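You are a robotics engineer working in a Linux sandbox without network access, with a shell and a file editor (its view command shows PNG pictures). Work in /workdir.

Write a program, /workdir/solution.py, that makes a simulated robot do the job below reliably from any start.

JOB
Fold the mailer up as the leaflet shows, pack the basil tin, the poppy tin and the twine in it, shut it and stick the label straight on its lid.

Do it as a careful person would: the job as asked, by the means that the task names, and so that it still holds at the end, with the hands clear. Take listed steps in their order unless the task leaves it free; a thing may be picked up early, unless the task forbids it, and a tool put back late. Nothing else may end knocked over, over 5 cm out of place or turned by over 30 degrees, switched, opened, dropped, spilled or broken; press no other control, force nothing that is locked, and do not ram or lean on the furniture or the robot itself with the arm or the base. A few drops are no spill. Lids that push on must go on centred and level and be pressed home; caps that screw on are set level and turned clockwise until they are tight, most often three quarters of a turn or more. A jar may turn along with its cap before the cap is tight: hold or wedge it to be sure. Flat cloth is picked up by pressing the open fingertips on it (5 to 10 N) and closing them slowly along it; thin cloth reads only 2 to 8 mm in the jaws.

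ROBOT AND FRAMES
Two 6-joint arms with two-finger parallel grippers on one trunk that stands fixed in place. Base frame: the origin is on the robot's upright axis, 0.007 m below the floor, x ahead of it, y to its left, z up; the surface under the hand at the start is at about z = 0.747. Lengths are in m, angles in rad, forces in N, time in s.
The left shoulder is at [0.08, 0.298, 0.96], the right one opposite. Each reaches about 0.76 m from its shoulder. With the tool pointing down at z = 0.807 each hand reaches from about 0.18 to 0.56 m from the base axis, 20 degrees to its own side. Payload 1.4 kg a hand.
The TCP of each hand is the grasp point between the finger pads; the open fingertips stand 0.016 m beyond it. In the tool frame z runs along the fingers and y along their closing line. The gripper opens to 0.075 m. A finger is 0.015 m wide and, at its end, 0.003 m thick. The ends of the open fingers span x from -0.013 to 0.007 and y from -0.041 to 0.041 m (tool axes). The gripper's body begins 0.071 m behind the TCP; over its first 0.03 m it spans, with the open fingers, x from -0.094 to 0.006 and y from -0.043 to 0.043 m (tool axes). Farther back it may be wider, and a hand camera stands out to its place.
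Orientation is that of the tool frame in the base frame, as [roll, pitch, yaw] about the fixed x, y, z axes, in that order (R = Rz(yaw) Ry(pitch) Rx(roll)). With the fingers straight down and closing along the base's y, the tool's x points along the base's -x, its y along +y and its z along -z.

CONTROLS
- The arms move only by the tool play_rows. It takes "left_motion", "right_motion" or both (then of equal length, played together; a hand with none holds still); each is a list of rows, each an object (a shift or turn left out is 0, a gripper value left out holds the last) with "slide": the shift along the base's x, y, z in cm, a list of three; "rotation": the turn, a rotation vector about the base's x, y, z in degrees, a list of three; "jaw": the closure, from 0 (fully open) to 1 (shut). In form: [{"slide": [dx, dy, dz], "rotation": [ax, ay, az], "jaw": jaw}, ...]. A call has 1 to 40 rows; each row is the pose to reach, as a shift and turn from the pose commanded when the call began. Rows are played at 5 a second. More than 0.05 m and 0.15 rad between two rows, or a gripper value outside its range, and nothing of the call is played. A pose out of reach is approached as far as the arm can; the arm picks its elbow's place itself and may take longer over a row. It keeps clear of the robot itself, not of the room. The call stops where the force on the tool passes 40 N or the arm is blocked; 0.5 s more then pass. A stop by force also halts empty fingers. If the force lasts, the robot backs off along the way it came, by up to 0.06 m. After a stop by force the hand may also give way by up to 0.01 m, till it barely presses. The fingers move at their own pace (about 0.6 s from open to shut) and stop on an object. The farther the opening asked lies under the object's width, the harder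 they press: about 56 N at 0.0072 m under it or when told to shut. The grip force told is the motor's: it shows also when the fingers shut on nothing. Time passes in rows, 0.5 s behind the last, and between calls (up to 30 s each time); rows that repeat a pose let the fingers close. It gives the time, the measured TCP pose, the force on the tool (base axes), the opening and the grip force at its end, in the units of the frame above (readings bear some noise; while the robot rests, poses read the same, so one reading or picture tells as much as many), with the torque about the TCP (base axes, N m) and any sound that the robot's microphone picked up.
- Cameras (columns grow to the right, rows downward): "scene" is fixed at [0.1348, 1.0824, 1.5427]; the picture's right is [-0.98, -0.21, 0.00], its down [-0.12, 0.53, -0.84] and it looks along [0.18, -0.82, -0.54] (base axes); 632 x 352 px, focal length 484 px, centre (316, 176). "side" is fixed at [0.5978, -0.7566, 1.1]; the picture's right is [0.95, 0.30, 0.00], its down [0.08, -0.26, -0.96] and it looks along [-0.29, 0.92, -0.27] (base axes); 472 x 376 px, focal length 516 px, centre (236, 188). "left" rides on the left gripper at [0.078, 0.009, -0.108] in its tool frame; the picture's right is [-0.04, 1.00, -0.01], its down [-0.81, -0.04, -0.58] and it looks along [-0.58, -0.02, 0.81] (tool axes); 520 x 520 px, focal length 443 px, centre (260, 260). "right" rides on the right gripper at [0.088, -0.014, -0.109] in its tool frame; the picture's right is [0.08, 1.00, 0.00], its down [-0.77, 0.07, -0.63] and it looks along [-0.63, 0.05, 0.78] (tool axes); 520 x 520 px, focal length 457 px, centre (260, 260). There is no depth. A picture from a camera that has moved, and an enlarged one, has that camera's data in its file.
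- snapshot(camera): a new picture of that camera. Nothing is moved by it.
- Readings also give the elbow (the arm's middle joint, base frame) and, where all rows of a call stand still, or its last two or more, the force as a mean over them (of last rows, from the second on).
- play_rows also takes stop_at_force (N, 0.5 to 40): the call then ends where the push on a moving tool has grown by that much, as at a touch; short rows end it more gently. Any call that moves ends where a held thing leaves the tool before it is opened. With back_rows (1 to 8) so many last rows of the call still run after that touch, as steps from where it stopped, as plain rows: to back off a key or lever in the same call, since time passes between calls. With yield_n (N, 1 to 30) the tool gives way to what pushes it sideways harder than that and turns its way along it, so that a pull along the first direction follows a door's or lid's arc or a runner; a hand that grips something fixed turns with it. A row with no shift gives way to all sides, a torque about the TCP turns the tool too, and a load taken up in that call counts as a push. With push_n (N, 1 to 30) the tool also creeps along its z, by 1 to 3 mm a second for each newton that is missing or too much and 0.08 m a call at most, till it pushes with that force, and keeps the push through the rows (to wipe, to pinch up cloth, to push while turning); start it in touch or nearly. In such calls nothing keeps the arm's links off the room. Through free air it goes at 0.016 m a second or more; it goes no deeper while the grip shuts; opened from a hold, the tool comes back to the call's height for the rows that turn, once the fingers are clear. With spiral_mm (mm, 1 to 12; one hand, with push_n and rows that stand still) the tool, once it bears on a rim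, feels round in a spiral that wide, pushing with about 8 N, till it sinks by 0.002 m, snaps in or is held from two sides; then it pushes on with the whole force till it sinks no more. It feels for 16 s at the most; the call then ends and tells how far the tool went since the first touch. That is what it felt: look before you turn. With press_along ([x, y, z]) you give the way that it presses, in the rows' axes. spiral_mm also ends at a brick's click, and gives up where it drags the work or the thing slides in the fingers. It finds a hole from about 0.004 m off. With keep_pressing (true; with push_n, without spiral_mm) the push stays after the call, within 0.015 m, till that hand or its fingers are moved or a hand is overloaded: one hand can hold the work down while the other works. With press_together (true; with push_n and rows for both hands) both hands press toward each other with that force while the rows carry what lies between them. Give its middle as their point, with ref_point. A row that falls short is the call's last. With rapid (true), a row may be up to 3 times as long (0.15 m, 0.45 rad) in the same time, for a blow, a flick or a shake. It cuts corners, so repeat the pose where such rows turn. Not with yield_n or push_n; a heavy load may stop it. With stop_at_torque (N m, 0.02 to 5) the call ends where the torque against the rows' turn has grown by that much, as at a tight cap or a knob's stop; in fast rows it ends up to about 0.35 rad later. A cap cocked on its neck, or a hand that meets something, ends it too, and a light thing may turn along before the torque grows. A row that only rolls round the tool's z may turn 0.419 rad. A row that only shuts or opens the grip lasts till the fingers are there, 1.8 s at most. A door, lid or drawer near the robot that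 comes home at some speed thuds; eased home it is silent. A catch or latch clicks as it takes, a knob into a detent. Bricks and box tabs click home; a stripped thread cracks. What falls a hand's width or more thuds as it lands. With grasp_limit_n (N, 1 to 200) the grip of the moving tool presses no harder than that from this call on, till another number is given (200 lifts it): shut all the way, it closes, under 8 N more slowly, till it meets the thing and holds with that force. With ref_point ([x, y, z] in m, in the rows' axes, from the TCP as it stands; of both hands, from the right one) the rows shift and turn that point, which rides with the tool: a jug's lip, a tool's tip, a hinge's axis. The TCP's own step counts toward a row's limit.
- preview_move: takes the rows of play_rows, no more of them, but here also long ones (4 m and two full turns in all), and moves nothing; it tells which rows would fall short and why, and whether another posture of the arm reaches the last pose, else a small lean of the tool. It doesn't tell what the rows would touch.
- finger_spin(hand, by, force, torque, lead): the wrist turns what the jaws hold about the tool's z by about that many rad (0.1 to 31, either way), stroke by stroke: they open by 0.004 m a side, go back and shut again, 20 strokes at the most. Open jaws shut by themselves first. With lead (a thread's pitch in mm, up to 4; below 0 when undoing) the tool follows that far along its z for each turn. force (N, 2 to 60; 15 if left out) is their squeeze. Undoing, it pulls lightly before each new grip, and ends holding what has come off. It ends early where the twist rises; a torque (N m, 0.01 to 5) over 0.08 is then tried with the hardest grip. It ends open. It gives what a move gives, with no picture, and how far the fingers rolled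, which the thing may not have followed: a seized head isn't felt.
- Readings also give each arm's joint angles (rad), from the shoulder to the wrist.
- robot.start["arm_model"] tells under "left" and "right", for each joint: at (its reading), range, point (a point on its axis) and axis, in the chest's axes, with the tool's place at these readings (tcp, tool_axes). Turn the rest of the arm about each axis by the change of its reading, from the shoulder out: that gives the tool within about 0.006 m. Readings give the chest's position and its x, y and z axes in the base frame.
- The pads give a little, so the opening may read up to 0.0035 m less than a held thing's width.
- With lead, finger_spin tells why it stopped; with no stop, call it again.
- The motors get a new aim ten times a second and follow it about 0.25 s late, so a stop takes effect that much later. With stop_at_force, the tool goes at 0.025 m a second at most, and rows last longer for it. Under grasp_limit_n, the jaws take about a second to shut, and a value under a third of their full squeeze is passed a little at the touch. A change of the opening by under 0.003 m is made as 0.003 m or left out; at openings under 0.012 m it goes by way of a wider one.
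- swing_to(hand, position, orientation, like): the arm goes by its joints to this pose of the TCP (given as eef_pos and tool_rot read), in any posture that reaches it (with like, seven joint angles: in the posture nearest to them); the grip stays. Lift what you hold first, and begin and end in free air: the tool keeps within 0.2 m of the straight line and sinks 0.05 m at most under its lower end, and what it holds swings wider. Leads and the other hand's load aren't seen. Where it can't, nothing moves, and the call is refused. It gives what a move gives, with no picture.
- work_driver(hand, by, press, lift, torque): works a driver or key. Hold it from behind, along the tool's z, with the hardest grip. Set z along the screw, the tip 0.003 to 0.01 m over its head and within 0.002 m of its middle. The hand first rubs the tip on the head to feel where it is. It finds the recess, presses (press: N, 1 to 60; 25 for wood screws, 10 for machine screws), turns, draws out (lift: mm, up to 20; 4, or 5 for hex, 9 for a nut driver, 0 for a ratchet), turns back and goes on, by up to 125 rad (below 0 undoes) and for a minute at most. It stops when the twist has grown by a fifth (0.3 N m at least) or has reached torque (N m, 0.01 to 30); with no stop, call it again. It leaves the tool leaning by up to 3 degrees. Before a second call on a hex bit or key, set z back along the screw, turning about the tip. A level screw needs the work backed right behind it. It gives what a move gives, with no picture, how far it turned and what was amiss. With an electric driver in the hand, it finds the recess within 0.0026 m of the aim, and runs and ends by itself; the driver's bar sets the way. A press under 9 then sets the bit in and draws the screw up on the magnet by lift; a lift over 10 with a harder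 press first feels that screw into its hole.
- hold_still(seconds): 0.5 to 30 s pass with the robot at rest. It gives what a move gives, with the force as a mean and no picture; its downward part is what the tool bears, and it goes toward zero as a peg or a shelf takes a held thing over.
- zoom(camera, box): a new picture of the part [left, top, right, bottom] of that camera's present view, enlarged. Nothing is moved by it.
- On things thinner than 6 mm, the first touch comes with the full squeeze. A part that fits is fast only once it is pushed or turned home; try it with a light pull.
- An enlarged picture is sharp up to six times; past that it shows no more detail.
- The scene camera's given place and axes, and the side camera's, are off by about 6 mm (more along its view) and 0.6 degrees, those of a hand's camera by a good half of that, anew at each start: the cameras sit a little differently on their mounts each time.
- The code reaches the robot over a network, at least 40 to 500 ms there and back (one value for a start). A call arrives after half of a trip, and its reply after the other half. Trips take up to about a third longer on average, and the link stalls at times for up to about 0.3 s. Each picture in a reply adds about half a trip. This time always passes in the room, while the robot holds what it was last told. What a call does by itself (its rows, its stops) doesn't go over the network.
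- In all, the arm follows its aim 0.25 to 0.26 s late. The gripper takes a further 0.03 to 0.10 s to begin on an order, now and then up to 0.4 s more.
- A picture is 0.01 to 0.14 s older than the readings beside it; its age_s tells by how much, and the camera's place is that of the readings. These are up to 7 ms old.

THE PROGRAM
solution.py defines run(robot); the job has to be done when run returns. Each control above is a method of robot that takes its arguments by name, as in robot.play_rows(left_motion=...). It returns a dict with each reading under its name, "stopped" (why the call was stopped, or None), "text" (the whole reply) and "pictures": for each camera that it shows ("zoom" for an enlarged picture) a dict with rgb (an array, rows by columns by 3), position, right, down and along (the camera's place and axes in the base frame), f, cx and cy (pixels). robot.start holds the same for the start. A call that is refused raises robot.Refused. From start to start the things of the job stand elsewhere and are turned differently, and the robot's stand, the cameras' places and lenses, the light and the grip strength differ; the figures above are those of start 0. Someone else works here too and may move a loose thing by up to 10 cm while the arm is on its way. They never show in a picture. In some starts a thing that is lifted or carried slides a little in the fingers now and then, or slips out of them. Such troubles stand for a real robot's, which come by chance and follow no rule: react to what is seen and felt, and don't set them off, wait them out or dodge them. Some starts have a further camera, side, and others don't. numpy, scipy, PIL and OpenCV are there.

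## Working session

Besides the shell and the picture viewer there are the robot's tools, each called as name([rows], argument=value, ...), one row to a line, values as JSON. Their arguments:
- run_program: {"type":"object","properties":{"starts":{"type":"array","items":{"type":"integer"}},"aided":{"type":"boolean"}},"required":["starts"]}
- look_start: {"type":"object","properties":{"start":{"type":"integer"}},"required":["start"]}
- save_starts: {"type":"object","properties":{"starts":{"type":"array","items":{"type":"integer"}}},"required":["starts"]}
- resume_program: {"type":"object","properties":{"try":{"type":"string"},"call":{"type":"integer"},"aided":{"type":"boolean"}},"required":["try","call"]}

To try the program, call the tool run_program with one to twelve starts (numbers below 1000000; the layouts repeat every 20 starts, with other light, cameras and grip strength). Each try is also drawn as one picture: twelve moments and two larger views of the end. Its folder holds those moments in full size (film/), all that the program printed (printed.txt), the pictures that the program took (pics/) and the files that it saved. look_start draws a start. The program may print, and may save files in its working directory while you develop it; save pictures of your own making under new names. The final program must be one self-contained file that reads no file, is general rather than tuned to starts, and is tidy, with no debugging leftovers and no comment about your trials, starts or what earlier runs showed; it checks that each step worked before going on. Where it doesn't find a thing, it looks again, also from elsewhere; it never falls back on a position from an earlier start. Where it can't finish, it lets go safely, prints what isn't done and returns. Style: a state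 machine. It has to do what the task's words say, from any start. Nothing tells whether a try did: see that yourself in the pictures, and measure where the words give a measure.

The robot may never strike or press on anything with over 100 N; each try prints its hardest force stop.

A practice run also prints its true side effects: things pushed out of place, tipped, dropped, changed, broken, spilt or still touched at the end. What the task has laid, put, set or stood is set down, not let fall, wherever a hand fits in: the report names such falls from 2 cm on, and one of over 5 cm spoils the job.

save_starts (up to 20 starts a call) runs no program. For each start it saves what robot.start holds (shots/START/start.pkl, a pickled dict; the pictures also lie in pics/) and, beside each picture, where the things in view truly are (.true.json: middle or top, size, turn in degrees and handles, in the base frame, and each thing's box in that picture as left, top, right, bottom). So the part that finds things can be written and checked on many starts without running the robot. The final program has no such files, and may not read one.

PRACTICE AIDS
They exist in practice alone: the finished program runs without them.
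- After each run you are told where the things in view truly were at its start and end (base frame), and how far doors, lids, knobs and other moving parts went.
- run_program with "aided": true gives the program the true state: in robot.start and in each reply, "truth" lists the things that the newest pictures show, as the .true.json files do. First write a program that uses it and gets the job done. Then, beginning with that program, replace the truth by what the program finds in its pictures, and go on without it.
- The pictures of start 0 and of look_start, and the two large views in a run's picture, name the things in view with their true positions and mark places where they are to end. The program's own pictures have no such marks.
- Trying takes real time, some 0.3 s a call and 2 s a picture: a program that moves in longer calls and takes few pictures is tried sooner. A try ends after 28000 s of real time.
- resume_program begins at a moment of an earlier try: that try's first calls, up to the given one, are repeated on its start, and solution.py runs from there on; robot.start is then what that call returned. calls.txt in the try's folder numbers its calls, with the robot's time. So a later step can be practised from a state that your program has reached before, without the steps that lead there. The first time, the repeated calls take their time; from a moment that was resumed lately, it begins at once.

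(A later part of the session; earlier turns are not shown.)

View /workdir/v/a.png

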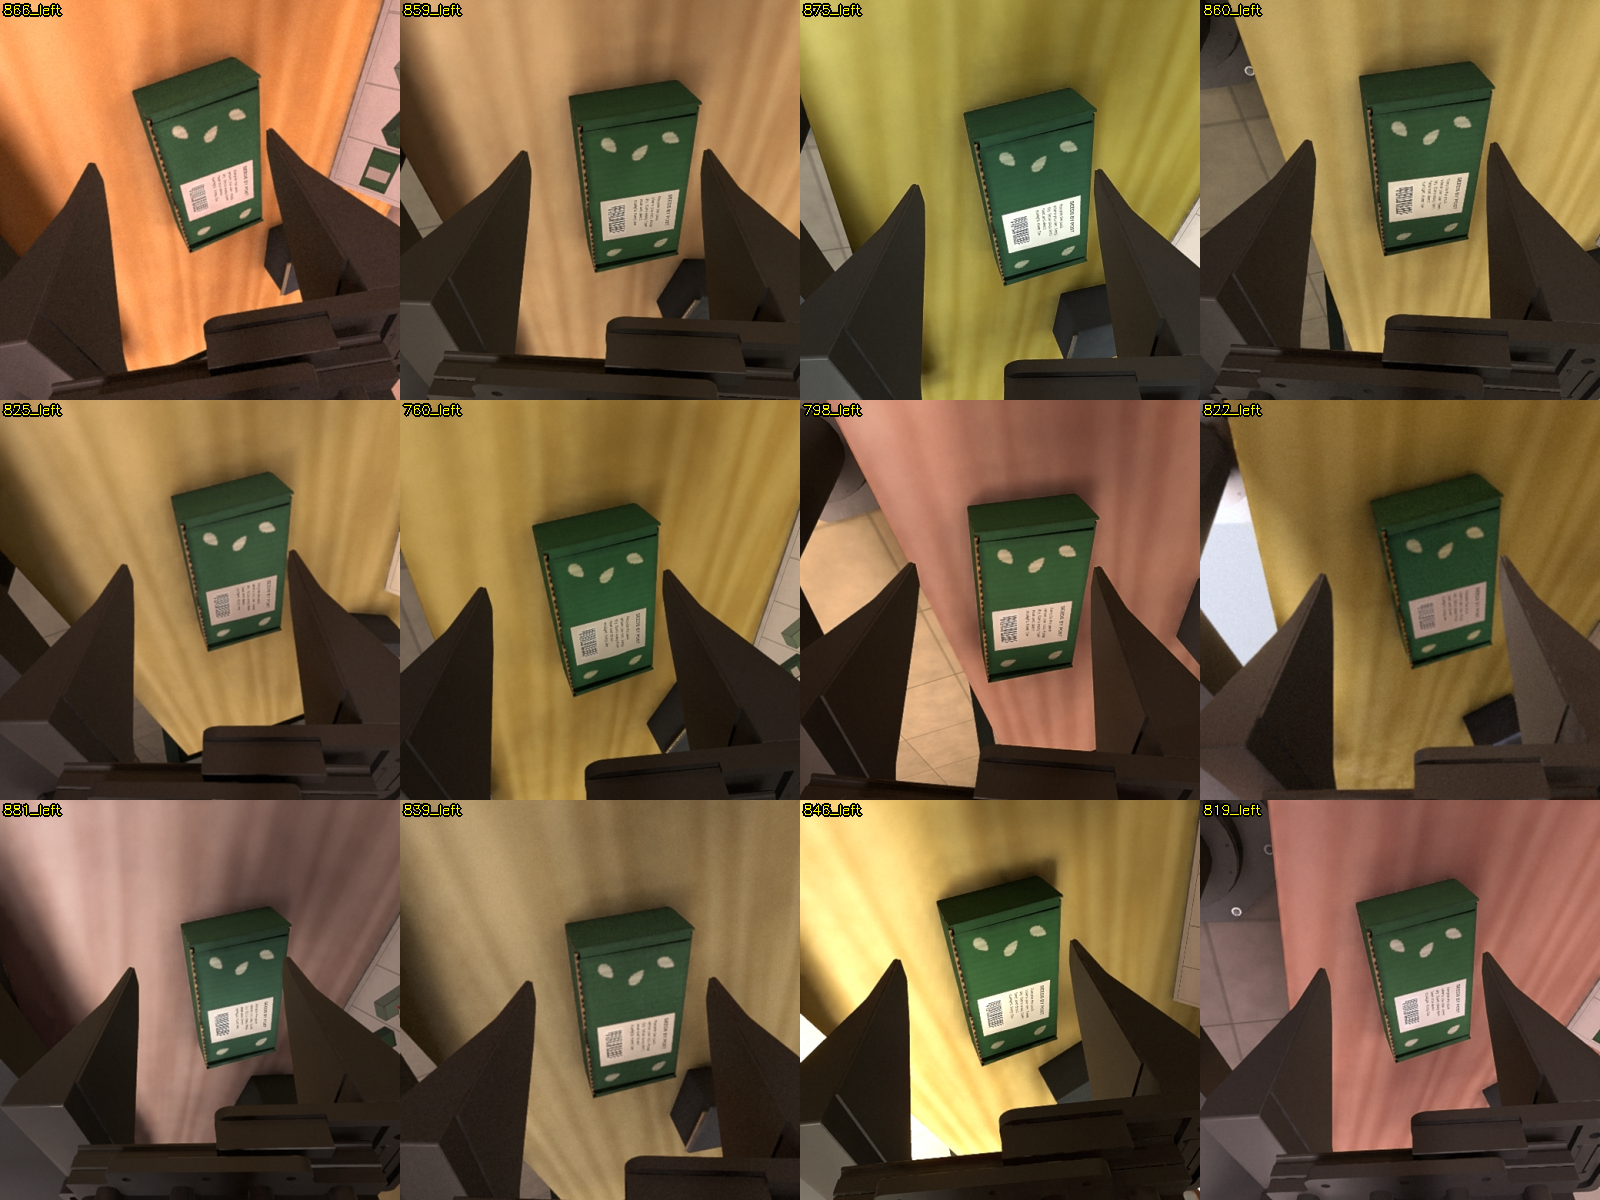

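run_program(starts=[312,313,314,315,316,317,318,319,328,329,334,336])

```text
start 312: the program ran to its end; ended at 1535 s after 768 calls; force stops 0; side effects: none; picture: runs/108_start312/film.png
truly, at the start (base frame, m): mailer middle [0.28, -0.038, 0.741], turned -94.0 degrees; basil tin middle [0.48, 0.193, 0.748], turned -18.0 degrees; mailer inside top [0.284, -0.038, 0.742], turned -94.0 degrees; poppy tin middle [0.599, 0.181, 0.748], turned -43.0 degrees; twine middle [0.672, 0.34, 0.749], turned -25.0 degrees; label middle [0.513, -0.249, 0.814], turned -114.0 degrees; mailer front wall middle [0.199, -0.032, 0.741], turned to -0.0 degrees (shut 90.0, open 0.0); mailer back wall middle [0.361, -0.044, 0.741], turned to -0.0 degrees (shut 90.0, open 0.0); mailer right outer wall middle [0.27, -0.169, 0.741], turned to -0.0 degrees (shut 90.0, open 0.0); mailer right front ear middle [0.191, -0.156, 0.741], turned to -0.0 degrees (shut 90.0, open 0.0); mailer right back ear middle [0.351, -0.167, 0.741], turned to 0.0 degrees (shut 90.0, open 0.0); mailer right wall top middle [0.268, -0.199, 0.741], turned to 0.0 degrees (shut 90.0, open 0.0); mailer left outer wall middle [0.289, 0.093, 0.741], turned to -0.0 degrees (shut 90.0, open 0.0); mailer left front ear middle [0.209, 0.091, 0.741], turned to -0.0 degrees (shut 90.0, open 0.0); mailer right inner wall middle [0.266, -0.23, 0.741], turned to 0.0 degrees (shut 90.0, open 0.0); mailer left back ear middle [0.369, 0.079, 0.741], turned to 0.0 degrees (shut 90.0, open 0.0)
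truly, at the end (base frame, m): mailer middle [0.375, -0.008, 0.741], turned -88.0 degrees; basil tin middle [0.39, -0.066, 0.751], turned -17.0 degrees; mailer inside top [0.379, -0.008, 0.742], turned -88.0 degrees; poppy tin middle [0.383, 0.042, 0.751], turned -42.0 degrees; twine middle [0.363, -0.011, 0.752], turned -23.0 degrees; label middle [0.373, -0.027, 0.795], turned -87.0 degrees; mailer right wall top middle [0.379, -0.108, 0.796], turned to 89.5 degrees (shut 90.0, open 0.0); mailer left wall top middle [0.371, 0.092, 0.796], turned to 80.0 degrees (shut 90.0, open 0.0); mailer right front ear middle [0.348, -0.11, 0.767], turned to 89.5 degrees (shut 90.0, open 0.0); mailer left front ear middle [0.34, 0.09, 0.767], turned to 89.5 degrees (shut 90.0, open 0.0); label feeder middle [0.55, -0.266, 0.777], turned -114.0 degrees; mailer right outer wall middle [0.379, -0.112, 0.768], turned to 89.5 degrees (shut 90.0, open 0.0); mailer left outer wall middle [0.37, 0.095, 0.768], turned to 89.6 degrees (shut 90.0, open 0.0); mailer right inner wall middle [0.379, -0.105, 0.769], turned to 89.7 degrees (shut 90.0, open 0.0); mailer right lid wing middle [0.379, -0.099, 0.773], turned to 93.2 degrees (shut 90.0, open 0.0); mailer left inner wall middle [0.371, 0.088, 0.77], turned to 99.2 degrees (shut 90.0, open 0.0)
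truly, parts that move: mailer front wall turns from 90 (shut) to 0 (open) degrees: -0 at the start, -0 to 161 on the way, 89.3 at the end; mailer back wall turns from 90 (shut) to 0 (open) degrees: -0 at the start, -0 to 91.4 on the way, 91.1 at the end; mailer right outer wall turns from 90 (shut) to 0 (open) degrees: -0 at the start, -0 to 90.5 on the way, 89.5 at the end; mailer right front ear turns from 90 (shut) to 0 (open) degrees: -0 at the start, -77.9 to 143.8 on the way, 89.5 at the end; mailer right back ear turns from 90 (shut) to 0 (open) degrees: 0 at the start, -3.5 to 154.6 on the way, 89.5 at the end; mailer right wall top turns from 90 (shut) to 0 (open) degrees: 0 at the start, -0.3 to 99.2 on the way, 89.5 at the end; mailer left outer wall turns from 90 (shut) to 0 (open) degrees: -0 at the start, -0.1 to 92.1 on the way, 89.6 at the end; mailer left front ear turns from 90 (shut) to 0 (open) degrees: -0 at the start, -77.9 to 148.5 on the way, 89.5 at the end
The label lies 5 mm and 0 degrees from its place.

start 313: the program ran to its end; ended at 1416 s after 725 calls; force stops 0; side effects: none; picture: runs/108_start313/film.png
truly, at the start (base frame, m): mailer middle [0.29, -0.156, 0.741], turned -113.0 degrees; basil tin middle [0.364, 0.215, 0.748], turned 39.0 degrees; mailer inside top [0.293, -0.157, 0.742], turned -113.0 degrees; poppy tin middle [0.584, 0.275, 0.748], turned 104.0 degrees; twine middle [0.55, 0.153, 0.75], turned 116.0 degrees; label middle [0.545, -0.483, 0.814], turned -95.0 degrees; mailer back wall middle [0.364, -0.188, 0.741], turned to -0.0 degrees (shut 90.0, open 0.0); mailer front wall middle [0.215, -0.124, 0.741], turned to -0.0 degrees (shut 90.0, open 0.0); mailer right outer wall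 middle [0.237, -0.276, 0.741], turned to -0.0 degrees (shut 90.0, open 0.0); mailer right back ear middle [0.314, -0.301, 0.741], turned to 0.0 degrees (shut 90.0, open 0.0); mailer right front ear middle [0.167, -0.237, 0.741], turned to -0.0 degrees (shut 90.0, open 0.0); mailer left outer wall middle [0.342, -0.036, 0.741], turned to -0.0 degrees (shut 90.0, open 0.0); mailer right wall top middle [0.225, -0.304, 0.741], turned to 0.0 degrees (shut 90.0, open 0.0); mailer left back ear middle [0.412, -0.074, 0.741], turned to 0.0 degrees (shut 90.0, open 0.0); mailer left front ear middle [0.265, -0.011, 0.741], turned to -0.0 degrees (shut 90.0, open 0.0); mailer lid middle [0.438, -0.22, 0.741], turned to -0.0 degrees (shut 90.0, open 0.0)
truly, at the end (base frame, m): mailer middle [0.407, -0.049, 0.741], turned -89.0 degrees; basil tin middle [0.416, -0.101, 0.751], turned 69.0 degrees; mailer inside top [0.411, -0.049, 0.742], turned -89.0 degrees; poppy tin middle [0.42, 0.001, 0.751], turned 105.0 degrees; twine middle [0.397, -0.048, 0.753], turned 115.0 degrees; label middle [0.41, -0.07, 0.795], turned -89.0 degrees; mailer right wall top middle [0.408, -0.149, 0.795], turned to 93.5 degrees (shut 90.0, open 0.0); mailer right front ear middle [0.378, -0.15, 0.767], turned to 89.5 degrees (shut 90.0, open 0.0); mailer right outer wall middle [0.408, -0.153, 0.768], turned to 89.5 degrees (shut 90.0, open 0.0); mailer right inner wall middle [0.408, -0.145, 0.768], turned to 85.7 degrees (shut 90.0, open 0.0); mailer right lid wing middle [0.409, -0.14, 0.773], turned to 92.8 degrees (shut 90.0, open 0.0); label feeder middle [0.585, -0.486, 0.777], turned -95.0 degrees; mailer right back ear middle [0.438, -0.149, 0.766], turned to 89.5 degrees (shut 90.0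, open 0.0); mailer left wall top middle [0.406, 0.051, 0.796], turned to 80.6 degrees (shut 90.0, open 0.0); mailer left front ear middle [0.375, 0.051, 0.767], turned to 89.5 degrees (shut 90.0, open 0.0); mailer left outer wall middle [0.406, 0.054, 0.768], turned to 89.6 degrees (shut 90.0, open 0.0)
truly, parts that move: mailer back wall turns from 90 (shut) to 0 (open) degrees: -0 at the start, -0 to 91.4 on the way, 91.2 at the end; mailer front wall turns from 90 (shut) to 0 (open) degrees: -0 at the start, -0 to 161 on the way, 89.3 at the end; mailer right outer wall turns from 90 (shut) to 0 (open) degrees: -0 at the start, -0 to 90.5 on the way, 89.5 at the end; mailer right back ear turns from 90 (shut) to 0 (open) degrees: 0 at the start, -2.7 to 152.9 on the way, 89.5 at the end; mailer right front ear turns from 90 (shut) to 0 (open) degrees: -0 at the start, -77.9 to 143.8 on the way, 89.5 at the end; mailer left outer wall turns from 90 (shut) to 0 (open) degrees: -0 at the start, -0.1 to 92.2 on the way, 89.6 at the end; mailer right wall top turns from 90 (shut) to 0 (open) degrees: 0 at the start, -0.3 to 99.5 on the way, 93.5 at the end; mailer left back ear turns from 90 (shut) to 0 (open) degrees: 0 at the start, -2.7 to 152.8 on the way, 89.5 at the end
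The label lies 2 mm and 0 degrees from its place.

start 314: the program ran to its end; ended at 1759 s after 785 calls; force stops 0; side effects: none; picture: runs/108_start314/film.png
truly, at the start (base frame, m): mailer middle [0.384, 0.048, 0.733], turned -81.0 degrees; basil tin middle [0.427, 0.345, 0.74], turned -116.0 degrees; mailer inside top [0.388, 0.049, 0.734], turned -81.0 degrees; poppy tin middle [0.471, 0.236, 0.74], turned 139.0 degrees; twine middle [0.628, 0.292, 0.741], turned 84.0 degrees; label middle [0.534, -0.232, 0.806], turned -71.0 degrees; mailer left inner wall middle [0.354, 0.238, 0.733], turned to 0.0 degrees (shut 90.0, open 0.0); mailer left wall top middle [0.358, 0.208, 0.733], turned to 0.0 degrees (shut 90.0, open 0.0); mailer left outer wall middle [0.363, 0.177, 0.733], turned to -0.0 degrees (shut 90.0, open 0.0); mailer left front ear middle [0.285, 0.158, 0.733], turned to -0.0 degrees (shut 90.0, open 0.0); mailer left back ear middle [0.444, 0.183, 0.733], turned to 0.0 degrees (shut 90.0, open 0.0); mailer left lid wing middle [0.526, 0.184, 0.733], turned to 0.0 degrees (shut 90.0, open 0.0); mailer front wall middle [0.303, 0.035, 0.733], turned to 0.0 degrees (shut 90.0, open 0.0); mailer back wall middle [0.464, 0.061, 0.733], turned to -0.0 degrees (shut 90.0, open 0.0); mailer lid middle [0.543, 0.073, 0.733], turned to -0.0 degrees (shut 90.0, open 0.0); label feeder middle [0.572, -0.219, 0.769], turned -71.0 degrees
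truly, at the end (base frame, m): mailer middle [0.408, 0.012, 0.733], turned -85.0 degrees; basil tin middle [0.421, -0.033, 0.743], turned -127.0 degrees; mailer inside top [0.412, 0.012, 0.734], turned -85.0 degrees; poppy tin middle [0.413, 0.058, 0.743], turned 67.0 degrees; twine middle [0.395, 0.011, 0.744], turned 88.0 degrees; label middle [0.409, -0.009, 0.787], turned -86.0 degrees; mailer right wall top middle [0.417, -0.088, 0.788], turned to 80.9 degrees (shut 90.0, open 0.0); mailer right front ear middle [0.386, -0.091, 0.759], turned to 89.5 degrees (shut 90.0, open 0.0); mailer left wall top middle [0.4, 0.112, 0.789], turned to 80.6 degrees (shut 90.0, open 0.0); mailer right outer wall middle [0.417, -0.091, 0.761], turned to 89.6 degrees (shut 90.0, open 0.0); mailer left front ear middle [0.369, 0.109, 0.759], turned to 89.5 degrees (shut 90.0, open 0.0); mailer right inner wall middle [0.417, -0.084, 0.762], turned to 98.2 degrees (shut 90.0, open 0.0); mailer left outer wall middle [0.399, 0.115, 0.761], turned to 89.6 degrees (shut 90.0, open 0.0); mailer right lid wing middle [0.417, -0.078, 0.766], turned to 94.2 degrees (shut 90.0, open 0.0); mailer left inner wall middle [0.4, 0.108, 0.762], turned to 98.6 degrees (shut 90.0, open 0.0); label feeder middle [0.572, -0.219, 0.769], turned -71.0 degrees
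truly, parts that move: mailer left inner wall turns from 90 (shut) to 0 (open) degrees: 0 at the start, 0 to 107.4 on the way, 98.6 at the end; mailer left wall top turns from 90 (shut) to 0 (open) degrees: 0 at the start, -0.1 to 97.5 on the way, 80.6 at the end; mailer left outer wall turns from 90 (shut) to 0 (open) degrees: -0 at the start, -0.1 to 91.5 on the way, 89.6 at the end; mailer left front ear turns from 90 (shut) to 0 (open) degrees: -0 at the start, -77.4 to 146.1 on the way, 89.5 at the end; mailer left back ear turns from 90 (shut) to 0 (open) degrees: 0 at the start, -1.6 to 153.7 on the way, 89.5 at the end; mailer left lid wing turns from 90 (shut) to 0 (open) degrees: 0 at the start, 0 to 172 on the way, 103.2 at the end; mailer front wall turns from 90 (shut) to 0 (open) degrees: 0 at the start, 0 to 160.8 on the way, 89.3 at the end; mailer back wall turns from 90 (shut) to 0 (open) degrees: -0 at the start, -0 to 124.7 on the way, 91.1 at the end
The label lies 3 mm and 1 degrees from its place.

start 315: the program ran to its end; ended at 1672 s after 821 calls; force stops 0; side effects: none; picture: runs/108_start315/film.png
truly, at the start (base frame, m): mailer middle [0.3, 0.015, 0.736], turned -69.0 degrees; basil tin middle [0.363, 0.41, 0.743], turned 96.0 degrees; mailer inside top [0.303, 0.016, 0.738], turned -69.0 degrees; poppy tin middle [0.622, 0.295, 0.743], turned -142.0 degrees; twine middle [0.519, 0.22, 0.745], turned -155.0 degrees; label middle [0.516, -0.175, 0.81], turned -102.0 degrees; mailer front wall middle [0.224, -0.014, 0.736], turned to -0.0 degrees (shut 90.0, open 0.0); mailer right front ear middle [0.268, -0.129, 0.736], turned to -0.0 degrees (shut 90.0, open 0.0); mailer right outer wall middle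 [0.346, -0.108, 0.736], turned to -0.0 degrees (shut 90.0, open 0.0); mailer right wall top middle [0.357, -0.137, 0.736], turned to 0.0 degrees (shut 90.0, open 0.0); mailer left inner wall middle [0.231, 0.194, 0.736], turned to 0.0 degrees (shut 90.0, open 0.0); mailer back wall middle [0.376, 0.044, 0.736], turned to -0.0 degrees (shut 90.0, open 0.0); mailer right inner wall middle [0.368, -0.165, 0.736], turned to 0.0 degrees (shut 90.0, open 0.0); mailer left wall top middle [0.242, 0.166, 0.736], turned to 0.0 degrees (shut 90.0, open 0.0); mailer right back ear middle [0.418, -0.072, 0.736], turned to 0.0 degrees (shut 90.0, open 0.0); mailer left back ear middle [0.331, 0.159, 0.736], turned to 0.0 degrees (shut 90.0, open 0.0)
truly, at the end (base frame, m): mailer middle [0.385, 0.009, 0.736], turned -88.0 degrees; basil tin middle [0.403, -0.04, 0.746], turned 80.0 degrees; mailer inside top [0.389, 0.009, 0.738], turned -88.0 degrees; poppy tin middle [0.397, 0.052, 0.746], turned -137.0 degrees; twine middle [0.376, 0.01, 0.748], turned 161.0 degrees; label middle [0.388, -0.012, 0.791], turned -88.0 degrees; mailer left wall top middle [0.382, 0.109, 0.791], turned to 87.3 degrees (shut 90.0, open 0.0); mailer left front ear middle [0.351, 0.108, 0.763], turned to 89.5 degrees (shut 90.0, open 0.0); mailer left outer wall middle [0.382, 0.112, 0.764], turned to 89.5 degrees (shut 90.0, open 0.0); mailer left inner wall middle [0.382, 0.105, 0.764], turned to 91.9 degrees (shut 90.0, open 0.0); mailer left lid wing middle [0.383, 0.096, 0.769], turned to 103.2 degrees (shut 90.0, open 0.0); mailer right wall top middle [0.389, -0.091, 0.792], turned to 80.6 degrees (shut 90.0, open 0.0); mailer left back ear middle [0.412, 0.11, 0.762], turned to 89.5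 degrees (shut 90.0, open 0.0); mailer right front ear middle [0.358, -0.092, 0.763], turned to 89.5 degrees (shut 90.0, open 0.0); mailer right outer wall middle [0.389, -0.095, 0.764], turned to 89.6 degrees (shut 90.0, open 0.0); mailer right inner wall middle [0.389, -0.088, 0.765], turned to 98.6 degrees (shut 90.0, open 0.0)
truly, parts that move: mailer front wall turns from 90 (shut) to 0 (open) degrees: -0 at the start, -0 to 160.2 on the way, 89.2 at the end; mailer right front ear turns from 90 (shut) to 0 (open) degrees: -0 at the start, -75.3 to 142.3 on the way, 89.5 at the end; mailer right outer wall turns from 90 (shut) to 0 (open) degrees: -0 at the start, -0 to 90.5 on the way, 89.6 at the end; mailer right wall top turns from 90 (shut) to 0 (open) degrees: 0 at the start, -0.3 to 99.5 on the way, 80.6 at the end; mailer left inner wall turns from 90 (shut) to 0 (open) degrees: 0 at the start, 0 to 110.6 on the way, 91.9 at the end; mailer back wall turns from 90 (shut) to 0 (open) degrees: -0 at the start, -0 to 91.4 on the way, 91.2 at the end; mailer right inner wall turns from 90 (shut) to 0 (open) degrees: 0 at the start, 0 to 110.5 on the way, 98.6 at the end; mailer left wall top turns from 90 (shut) to 0 (open) degrees: 0 at the start, -0.1 to 94.9 on the way, 87.3 at the end
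The label lies 3 mm and 0 degrees from its place.

start 316: the program ran to its end; ended at 1814 s after 839 calls; force stops 0; side effects: none; picture: runs/108_start316/film.png
truly, at the start (base frame, m): mailer middle [0.346, 0.18, 0.742], turned -94.0 degrees; basil tin middle [0.514, 0.418, 0.749], turned -172.0 degrees; mailer inside top [0.35, 0.18, 0.743], turned -94.0 degrees; poppy tin middle [0.342, 0.429, 0.749], turned -162.0 degrees; twine middle [0.35, 0.486, 0.751], turned -178.0 degrees; label middle [0.477, -0.143, 0.816], turned -106.0 degrees; mailer right front ear middle [0.257, 0.063, 0.742], turned to -0.0 degrees (shut 90.0, open 0.0); mailer right wall top middle [0.334, 0.019, 0.742], turned to 0.0 degrees (shut 90.0, open 0.0); mailer right inner wall middle [0.332, -0.011, 0.742], turned to 0.0 degrees (shut 90.0, open 0.0); mailer right outer wall middle [0.336, 0.05, 0.742], turned to -0.0 degrees (shut 90.0, open 0.0); mailer right back ear middle [0.417, 0.051, 0.742], turned to 0.0 degrees (shut 90.0, open 0.0); mailer front wall middle [0.265, 0.186, 0.742], turned to -0.0 degrees (shut 90.0, open 0.0); mailer left front ear middle [0.275, 0.309, 0.742], turned to -0.0 degrees (shut 90.0, open 0.0); mailer left outer wall middle [0.355, 0.311, 0.742], turned to -0.0 degrees (shut 90.0, open 0.0); mailer left wall top middle [0.358, 0.342, 0.742], turned to 0.0 degrees (shut 90.0, open 0.0); mailer left inner wall middle [0.36, 0.372, 0.742], turned to 0.0 degrees (shut 90.0, open 0.0)
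truly, at the end (base frame, m): mailer middle [0.375, 0.096, 0.742], turned -101.0 degrees; basil tin middle [0.349, 0.519, 0.749], turned -172.0 degrees; mailer inside top [0.379, 0.096, 0.743], turned -101.0 degrees; poppy tin middle [0.559, 0.489, 0.749], turned 124.0 degrees; twine middle [0.455, 0.519, 0.751], turned -178.0 degrees; label middle [0.477, -0.143, 0.816], turned -106.0 degrees; mailer left inner wall middle [0.404, 0.243, 0.782], turned to 79.1 degrees (shut 90.0, open 0.0); mailer left wall top middle [0.406, 0.253, 0.756], turned to 27.2 degrees (shut 90.0, open 0.0); mailer left front ear middle [0.361, 0.205, 0.771], turned to 81.0 degrees (shut 90.0, open 0.0); mailer left outer wall middle [0.4, 0.224, 0.748], turned to 12.6 degrees (shut 90.0, open 0.0); mailer left lid wing middle [0.477, 0.191, 0.847], turned to 10.1 degrees (shut 90.0, open 0.0); mailer left back ear middle [0.433, 0.186, 0.774], turned to 92.2 degrees (shut 90.0, open 0.0); mailer front wall middle [0.319, 0.107, 0.769], turned to 82.2 degrees (shut 90.0, open 0.0); mailer tuck flap middle [0.479, 0.076, 0.918], turned to 1.1 degrees (shut 90.0, open 0.0); mailer lid middle [0.459, 0.08, 0.845], turned to 1.3 degrees (shut 90.0, open 0.0); mailer right inner wall middle [0.339, -0.092, 0.743], turned to 0.0 degrees (shut 90.0, open 0.0)
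truly, parts that move: mailer right front ear turns from 90 (shut) to 0 (open) degrees: -0 at the start, -71.7 to 144.6 on the way, 76.4 at the end; mailer right wall top turns from 90 (shut) to 0 (open) degrees: 0 at the start, -0.3 to 2.9 on the way, -0 at the end; mailer right inner wall turns from 90 (shut) to 0 (open) degrees: 0 at the start, -0.1 to 3.2 on the way, 0 at the end; mailer right outer wall turns from 90 (shut) to 0 (open) degrees: -0 at the start, -0.1 to 4.9 on the way, 0.6 at the end; mailer right back ear turns from 90 (shut) to 0 (open) degrees: 0 at the start, -3.3 to 149.6 on the way, 79.2 at the end; mailer front wall turns from 90 (shut) to 0 (open) degrees: -0 at the start, -0 to 159.3 on the way, 82.2 at the end; mailer left front ear turns from 90 (shut) to 0 (open) degrees: -0 at the start, -71.7 to 152.9 on the way, 81 at the end; mailer left outer wall turns from 90 (shut) to 0 (open) degrees: -0 at the start, -0.1 to 92 on the way, 12.6 at the end
Not done: closing the left side; closing the right side; packing the basil tin; packing the poppy tin; packing the twine; folding the lid's right wing in; folding the lid's left wing and its flap in; shutting the lid; pressing the lid home; sticking the label on; pressing the label down

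start 317: the program ran to its end; ended at 1611 s after 809 calls; force stops 0; side effects: none; picture: runs/108_start317/film.png
truly, at the start (base frame, m): mailer middle [0.401, -0.01, 0.748], turned -109.0 degrees; basil tin middle [0.497, 0.281, 0.756], turned -75.0 degrees; mailer inside top [0.405, -0.011, 0.749], turned -109.0 degrees; poppy tin middle [0.445, 0.327, 0.756], turned -100.0 degrees; twine middle [0.657, 0.223, 0.757], turned 59.0 degrees; label middle [0.535, -0.274, 0.821], turned -63.0 degrees; mailer right front ear middle [0.284, -0.1, 0.748], turned to -0.0 degrees (shut 90.0, open 0.0); mailer right outer wall middle [0.358, -0.133, 0.748], turned to -0.0 degrees (shut 90.0, open 0.0); mailer right wall top middle [0.347, -0.162, 0.748], turned to 0.0 degrees (shut 90.0, open 0.0); mailer right inner wall middle [0.337, -0.191, 0.748], turned to 0.0 degrees (shut 90.0, open 0.0); mailer left front ear middle [0.366, 0.133, 0.748], turned to -0.0 degrees (shut 90.0, open 0.0); mailer right back ear middle [0.436, -0.153, 0.748], turned to 0.0 degrees (shut 90.0, open 0.0); mailer front wall middle [0.324, 0.017, 0.748], turned to -0.0 degrees (shut 90.0, open 0.0); mailer left inner wall middle [0.464, 0.172, 0.748], turned to 0.0 degrees (shut 90.0, open 0.0); mailer left wall top middle [0.454, 0.143, 0.748], turned to 0.0 degrees (shut 90.0, open 0.0); mailer left outer wall middle [0.444, 0.114, 0.748], turned to -0.0 degrees (shut 90.0, open 0.0)
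truly, at the end (base frame, m): mailer middle [0.395, -0.013, 0.748], turned -89.0 degrees; basil tin middle [0.41, -0.066, 0.759], turned 28.0 degrees; mailer inside top [0.399, -0.013, 0.749], turned -89.0 degrees; poppy tin middle [0.41, 0.031, 0.759], turned -68.0 degrees; twine middle [0.383, -0.017, 0.76], turned 59.0 degrees; label middle [0.397, -0.034, 0.802], turned -90.0 degrees; mailer right wall top middle [0.396, -0.113, 0.803], turned to 80.6 degrees (shut 90.0, open 0.0); mailer right front ear middle [0.365, -0.113, 0.774], turned to 89.5 degrees (shut 90.0, open 0.0); mailer right outer wall middle [0.396, -0.116, 0.775], turned to 89.6 degrees (shut 90.0, open 0.0); mailer left wall top middle [0.394, 0.088, 0.803], turned to 87.4 degrees (shut 90.0, open 0.0); mailer right inner wall middle [0.396, -0.109, 0.777], turned to 98.6 degrees (shut 90.0, open 0.0); mailer left front ear middle [0.363, 0.087, 0.774], turned to 89.5 degrees (shut 90.0, open 0.0); mailer right lid wing middle [0.396, -0.103, 0.781], turned to 94.5 degrees (shut 90.0, open 0.0); mailer left outer wall middle [0.394, 0.091, 0.775], turned to 89.5 degrees (shut 90.0, open 0.0); label feeder middle [0.571, -0.256, 0.784], turned -63.0 degrees; mailer right back ear middle [0.426, -0.112, 0.773], turned to 89.5 degrees (shut 90.0, open 0.0)
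truly, parts that move: mailer right front ear turns from 90 (shut) to 0 (open) degrees: -0 at the start, -76.4 to 144 on the way, 89.5 at the end; mailer right outer wall turns from 90 (shut) to 0 (open) degrees: -0 at the start, -0 to 90.5 on the way, 89.6 at the end; mailer right wall top turns from 90 (shut) to 0 (open) degrees: 0 at the start, -0.3 to 99.5 on the way, 80.6 at the end; mailer right inner wall turns from 90 (shut) to 0 (open) degrees: 0 at the start, 0 to 107.5 on the way, 98.6 at the end; mailer left front ear turns from 90 (shut) to 0 (open) degrees: -0 at the start, -76.4 to 146.7 on the way, 89.5 at the end; mailer right back ear turns from 90 (shut) to 0 (open) degrees: 0 at the start, -3.4 to 150.5 on the way, 89.5 at the end; mailer front wall turns from 90 (shut) to 0 (open) degrees: -0 at the start, -0 to 160.5 on the way, 89.3 at the end; mailer left inner wall turns from 90 (shut) to 0 (open) degrees: 0 at the start, 0 to 106.1 on the way, 91.9 at the end
The label lies 3 mm and 1 degrees from its place.

start 318: the program ran to its end; ended at 1611 s after 788 calls; force stops 0; side effects: none; picture: runs/108_start318/film.png
truly, at the start (base frame, m): mailer middle [0.336, -0.006, 0.745], turned -105.0 degrees; basil tin middle [0.616, 0.108, 0.752], turned 25.0 degrees; mailer inside top [0.34, -0.007, 0.746], turned -105.0 degrees; poppy tin middle [0.483, 0.222, 0.752], turned 69.0 degrees; twine middle [0.652, 0.164, 0.753], turned -14.0 degrees; label middle [0.52, -0.342, 0.819], turned -91.0 degrees; mailer right outer wall middle [0.302, -0.133, 0.745], turned to -0.0 degrees (shut 90.0, open 0.0); mailer right wall top middle [0.295, -0.163, 0.745], turned to 0.0 degrees (shut 90.0, open 0.0); mailer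 right inner wall middle [0.287, -0.192, 0.745], turned to 0.0 degrees (shut 90.0, open 0.0); mailer right front ear middle [0.227, -0.105, 0.745], turned to -0.0 degrees (shut 90.0, open 0.0); mailer right back ear middle [0.382, -0.146, 0.745], turned to 0.0 degrees (shut 90.0, open 0.0); mailer front wall middle [0.257, 0.014, 0.745], turned to -0.0 degrees (shut 90.0, open 0.0); mailer back wall middle [0.415, -0.027, 0.745], turned to -0.0 degrees (shut 90.0, open 0.0); mailer right lid wing middle [0.464, -0.156, 0.745], turned to 0.0 degrees (shut 90.0, open 0.0); mailer lid middle [0.492, -0.048, 0.745], turned to -0.0 degrees (shut 90.0, open 0.0); mailer left outer wall middle [0.369, 0.12, 0.745], turned to -0.0 degrees (shut 90.0, open 0.0)
truly, at the end (base frame, m): mailer middle [0.401, -0.003, 0.745], turned -90.0 degrees; basil tin middle [0.409, -0.054, 0.755], turned 24.0 degrees; mailer inside top [0.405, -0.003, 0.746], turned -90.0 degrees; poppy tin middle [0.412, 0.044, 0.755], turned 57.0 degrees; twine middle [0.385, -0.005, 0.756], turned -46.0 degrees; label middle [0.404, -0.024, 0.8], turned -90.0 degrees; label feeder middle [0.561, -0.342, 0.781], turned -91.0 degrees; mailer left wall top middle [0.4, 0.097, 0.8], turned to 93.3 degrees (shut 90.0, open 0.0); mailer left front ear middle [0.37, 0.097, 0.771], turned to 89.5 degrees (shut 90.0, open 0.0); mailer left outer wall middle [0.4, 0.101, 0.773], turned to 89.5 degrees (shut 90.0, open 0.0); mailer right wall top middle [0.402, -0.103, 0.801], turned to 80.7 degrees (shut 90.0, open 0.0); mailer left inner wall middle [0.4, 0.094, 0.773], turned to 86.0 degrees (shut 90.0, open 0.0); mailer right front ear middle [0.371, -0.103, 0.771], turned to 89.5 degrees (shut 90.0, open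 0.0); mailer left lid wing middle [0.401, 0.085, 0.778], turned to 103.3 degrees (shut 90.0, open 0.0); mailer left back ear middle [0.43, 0.097, 0.771], turned to 89.5 degrees (shut 90.0, open 0.0); mailer right outer wall middle [0.402, -0.106, 0.773], turned to 89.6 degrees (shut 90.0, open 0.0)
truly, parts that move: mailer right outer wall turns from 90 (shut) to 0 (open) degrees: -0 at the start, -0 to 90.5 on the way, 89.6 at the end; mailer right wall top turns from 90 (shut) to 0 (open) degrees: 0 at the start, -0.3 to 99.5 on the way, 80.7 at the end; mailer right inner wall turns from 90 (shut) to 0 (open) degrees: 0 at the start, 0 to 100 on the way, 98.5 at the end; mailer right front ear turns from 90 (shut) to 0 (open) degrees: -0 at the start, -77.8 to 141.4 on the way, 89.5 at the end; mailer right back ear turns from 90 (shut) to 0 (open) degrees: 0 at the start, -3.8 to 152.7 on the way, 89.5 at the end; mailer front wall turns from 90 (shut) to 0 (open) degrees: -0 at the start, -0 to 160.9 on the way, 89.3 at the end; mailer back wall turns from 90 (shut) to 0 (open) degrees: -0 at the start, -0 to 91.4 on the way, 91.2 at the end; mailer right lid wing turns from 90 (shut) to 0 (open) degrees: 0 at the start, 0 to 172 on the way, 94.1 at the end
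Trouble in making room beside the blank: the poppy tin has moved
The label lies 4 mm and 1 degrees from its place.

start 319: the program ran to its end; ended at 1892 s after 825 calls; force stops 0; side effects: none; picture: runs/108_start319/film.png
truly, at the start (base frame, m): mailer middle [0.303, -0.035, 0.744], turned -81.0 degrees; basil tin middle [0.541, 0.153, 0.751], turned -123.0 degrees; mailer inside top [0.307, -0.035, 0.746], turned -81.0 degrees; poppy tin middle [0.426, 0.274, 0.751], turned -94.0 degrees; twine middle [0.466, 0.162, 0.753], turned 57.0 degrees; label middle [0.311, -0.448, 0.818], turned -65.0 degrees; mailer right outer wall middle [0.323, -0.165, 0.744], turned to -0.0 degrees (shut 90.0, open 0.0); mailer right wall top middle [0.327, -0.196, 0.744], turned to 0.0 degrees (shut 90.0, open 0.0); mailer right front ear middle [0.242, -0.17, 0.744], turned to -0.0 degrees (shut 90.0, open 0.0); mailer right back ear middle [0.401, -0.146, 0.744], turned to 0.0 degrees (shut 90.0, open 0.0); mailer right inner wall middle [0.332, -0.225, 0.744], turned to 0.0 degrees (shut 90.0, open 0.0); mailer front wall middle [0.223, -0.048, 0.744], turned to -0.0 degrees (shut 90.0, open 0.0); mailer back wall middle [0.384, -0.023, 0.744], turned to -0.0 degrees (shut 90.0, open 0.0); mailer right lid wing middle [0.48, -0.122, 0.744], turned to 0.0 degrees (shut 90.0, open 0.0); mailer lid middle [0.463, -0.011, 0.744], turned to -0.0 degrees (shut 90.0, open 0.0); mailer left outer wall middle [0.284, 0.094, 0.744], turned to -0.0 degrees (shut 90.0, open 0.0)
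truly, at the end (base frame, m): mailer middle [0.393, -0.005, 0.744], turned -90.0 degrees; basil tin middle [0.405, -0.056, 0.754], turned -124.0 degrees; mailer inside top [0.397, -0.005, 0.746], turned -90.0 degrees; poppy tin middle [0.408, 0.044, 0.754], turned -93.0 degrees; twine middle [0.381, -0.004, 0.756], turned -4.0 degrees; label middle [0.394, -0.024, 0.799], turned -91.0 degrees; label feeder middle [0.348, -0.432, 0.78], turned -65.0 degrees; mailer right wall top middle [0.393, -0.105, 0.8], turned to 82.9 degrees (shut 90.0, open 0.0); mailer right front ear middle [0.362, -0.105, 0.771], turned to 89.5 degrees (shut 90.0, open 0.0); mailer right outer wall middle [0.393, -0.108, 0.772], turned to 89.5 degrees (shut 90.0, open 0.0); mailer right inner wall middle [0.393, -0.101, 0.773], turned to 96.3 degrees (shut 90.0, open 0.0); mailer right lid wing middle [0.394, -0.095, 0.777], turned to 95.2 degrees (shut 90.0, open 0.0); mailer left wall top middle [0.394, 0.096, 0.799], turned to 90.3 degrees (shut 90.0, open 0.0); mailer right back ear middle [0.423, -0.105, 0.77], turned to 89.5 degrees (shut 90.0, open 0.0); mailer left front ear middle [0.363, 0.096, 0.771], turned to 89.5 degrees (shut 90.0, open 0.0); mailer left outer wall middle [0.394, 0.099, 0.772], turned to 89.5 degrees (shut 90.0, open 0.0)
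truly, parts that move: mailer right outer wall turns from 90 (shut) to 0 (open) degrees: -0 at the start, -0 to 90.5 on the way, 89.5 at the end; mailer right wall top turns from 90 (shut) to 0 (open) degrees: 0 at the start, -0.3 to 98.4 on the way, 82.9 at the end; mailer right front ear turns from 90 (shut) to 0 (open) degrees: -0 at the start, -77.3 to 145.9 on the way, 89.5 at the end; mailer right back ear turns from 90 (shut) to 0 (open) degrees: 0 at the start, -3.8 to 154.9 on the way, 89.5 at the end; mailer right inner wall turns from 90 (shut) to 0 (open) degrees: 0 at the start, 0 to 101 on the way, 96.3 at the end; mailer front wall turns from 90 (shut) to 0 (open) degrees: -0 at the start, -0 to 160.8 on the way, 89.3 at the end; mailer back wall turns from 90 (shut) to 0 (open) degrees: -0 at the start, -0 to 91.4 on the way, 91.1 at the end; mailer right lid wing turns from 90 (shut) to 0 (open) degrees: 0 at the start, 0 to 172 on the way, 95.2 at the end
The label lies 2 mm and 1 degrees from its place.

start 328: the program ran to its end; ended at 2035 s after 816 calls; force stops 0; side effects: none; picture: runs/108_start328/film.png
truly, at the start (base frame, m): mailer middle [0.33, 0.018, 0.738], turned -101.0 degrees; basil tin middle [0.263, 0.258, 0.745], turned 45.0 degrees; mailer inside top [0.334, 0.017, 0.74], turned -101.0 degrees; poppy tin middle [0.381, 0.295, 0.745], turned -13.0 degrees; twine middle [0.615, 0.238, 0.747], turned 51.0 degrees; label middle [0.423, -0.281, 0.812], turned -112.0 degrees; mailer right outer wall middle [0.305, -0.111, 0.738], turned to -0.0 degrees (shut 90.0, open 0.0); mailer right wall top middle [0.299, -0.141, 0.738], turned to 0.0 degrees (shut 90.0, open 0.0); mailer right back ear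 middle [0.385, -0.119, 0.738], turned to 0.0 degrees (shut 90.0, open 0.0); mailer right inner wall middle [0.293, -0.171, 0.738], turned to 0.0 degrees (shut 90.0, open 0.0); mailer right front ear middle [0.227, -0.088, 0.738], turned to -0.0 degrees (shut 90.0, open 0.0); mailer back wall middle [0.41, 0.002, 0.738], turned to -0.0 degrees (shut 90.0, open 0.0); mailer front wall middle [0.25, 0.033, 0.738], turned to -0.0 degrees (shut 90.0, open 0.0); mailer right lid wing middle [0.468, -0.123, 0.738], turned to 0.0 degrees (shut 90.0, open 0.0); mailer lid middle [0.488, -0.013, 0.738], turned to -0.0 degrees (shut 90.0, open 0.0); mailer left front ear middle [0.275, 0.154, 0.738], turned to -0.0 degrees (shut 90.0, open 0.0)
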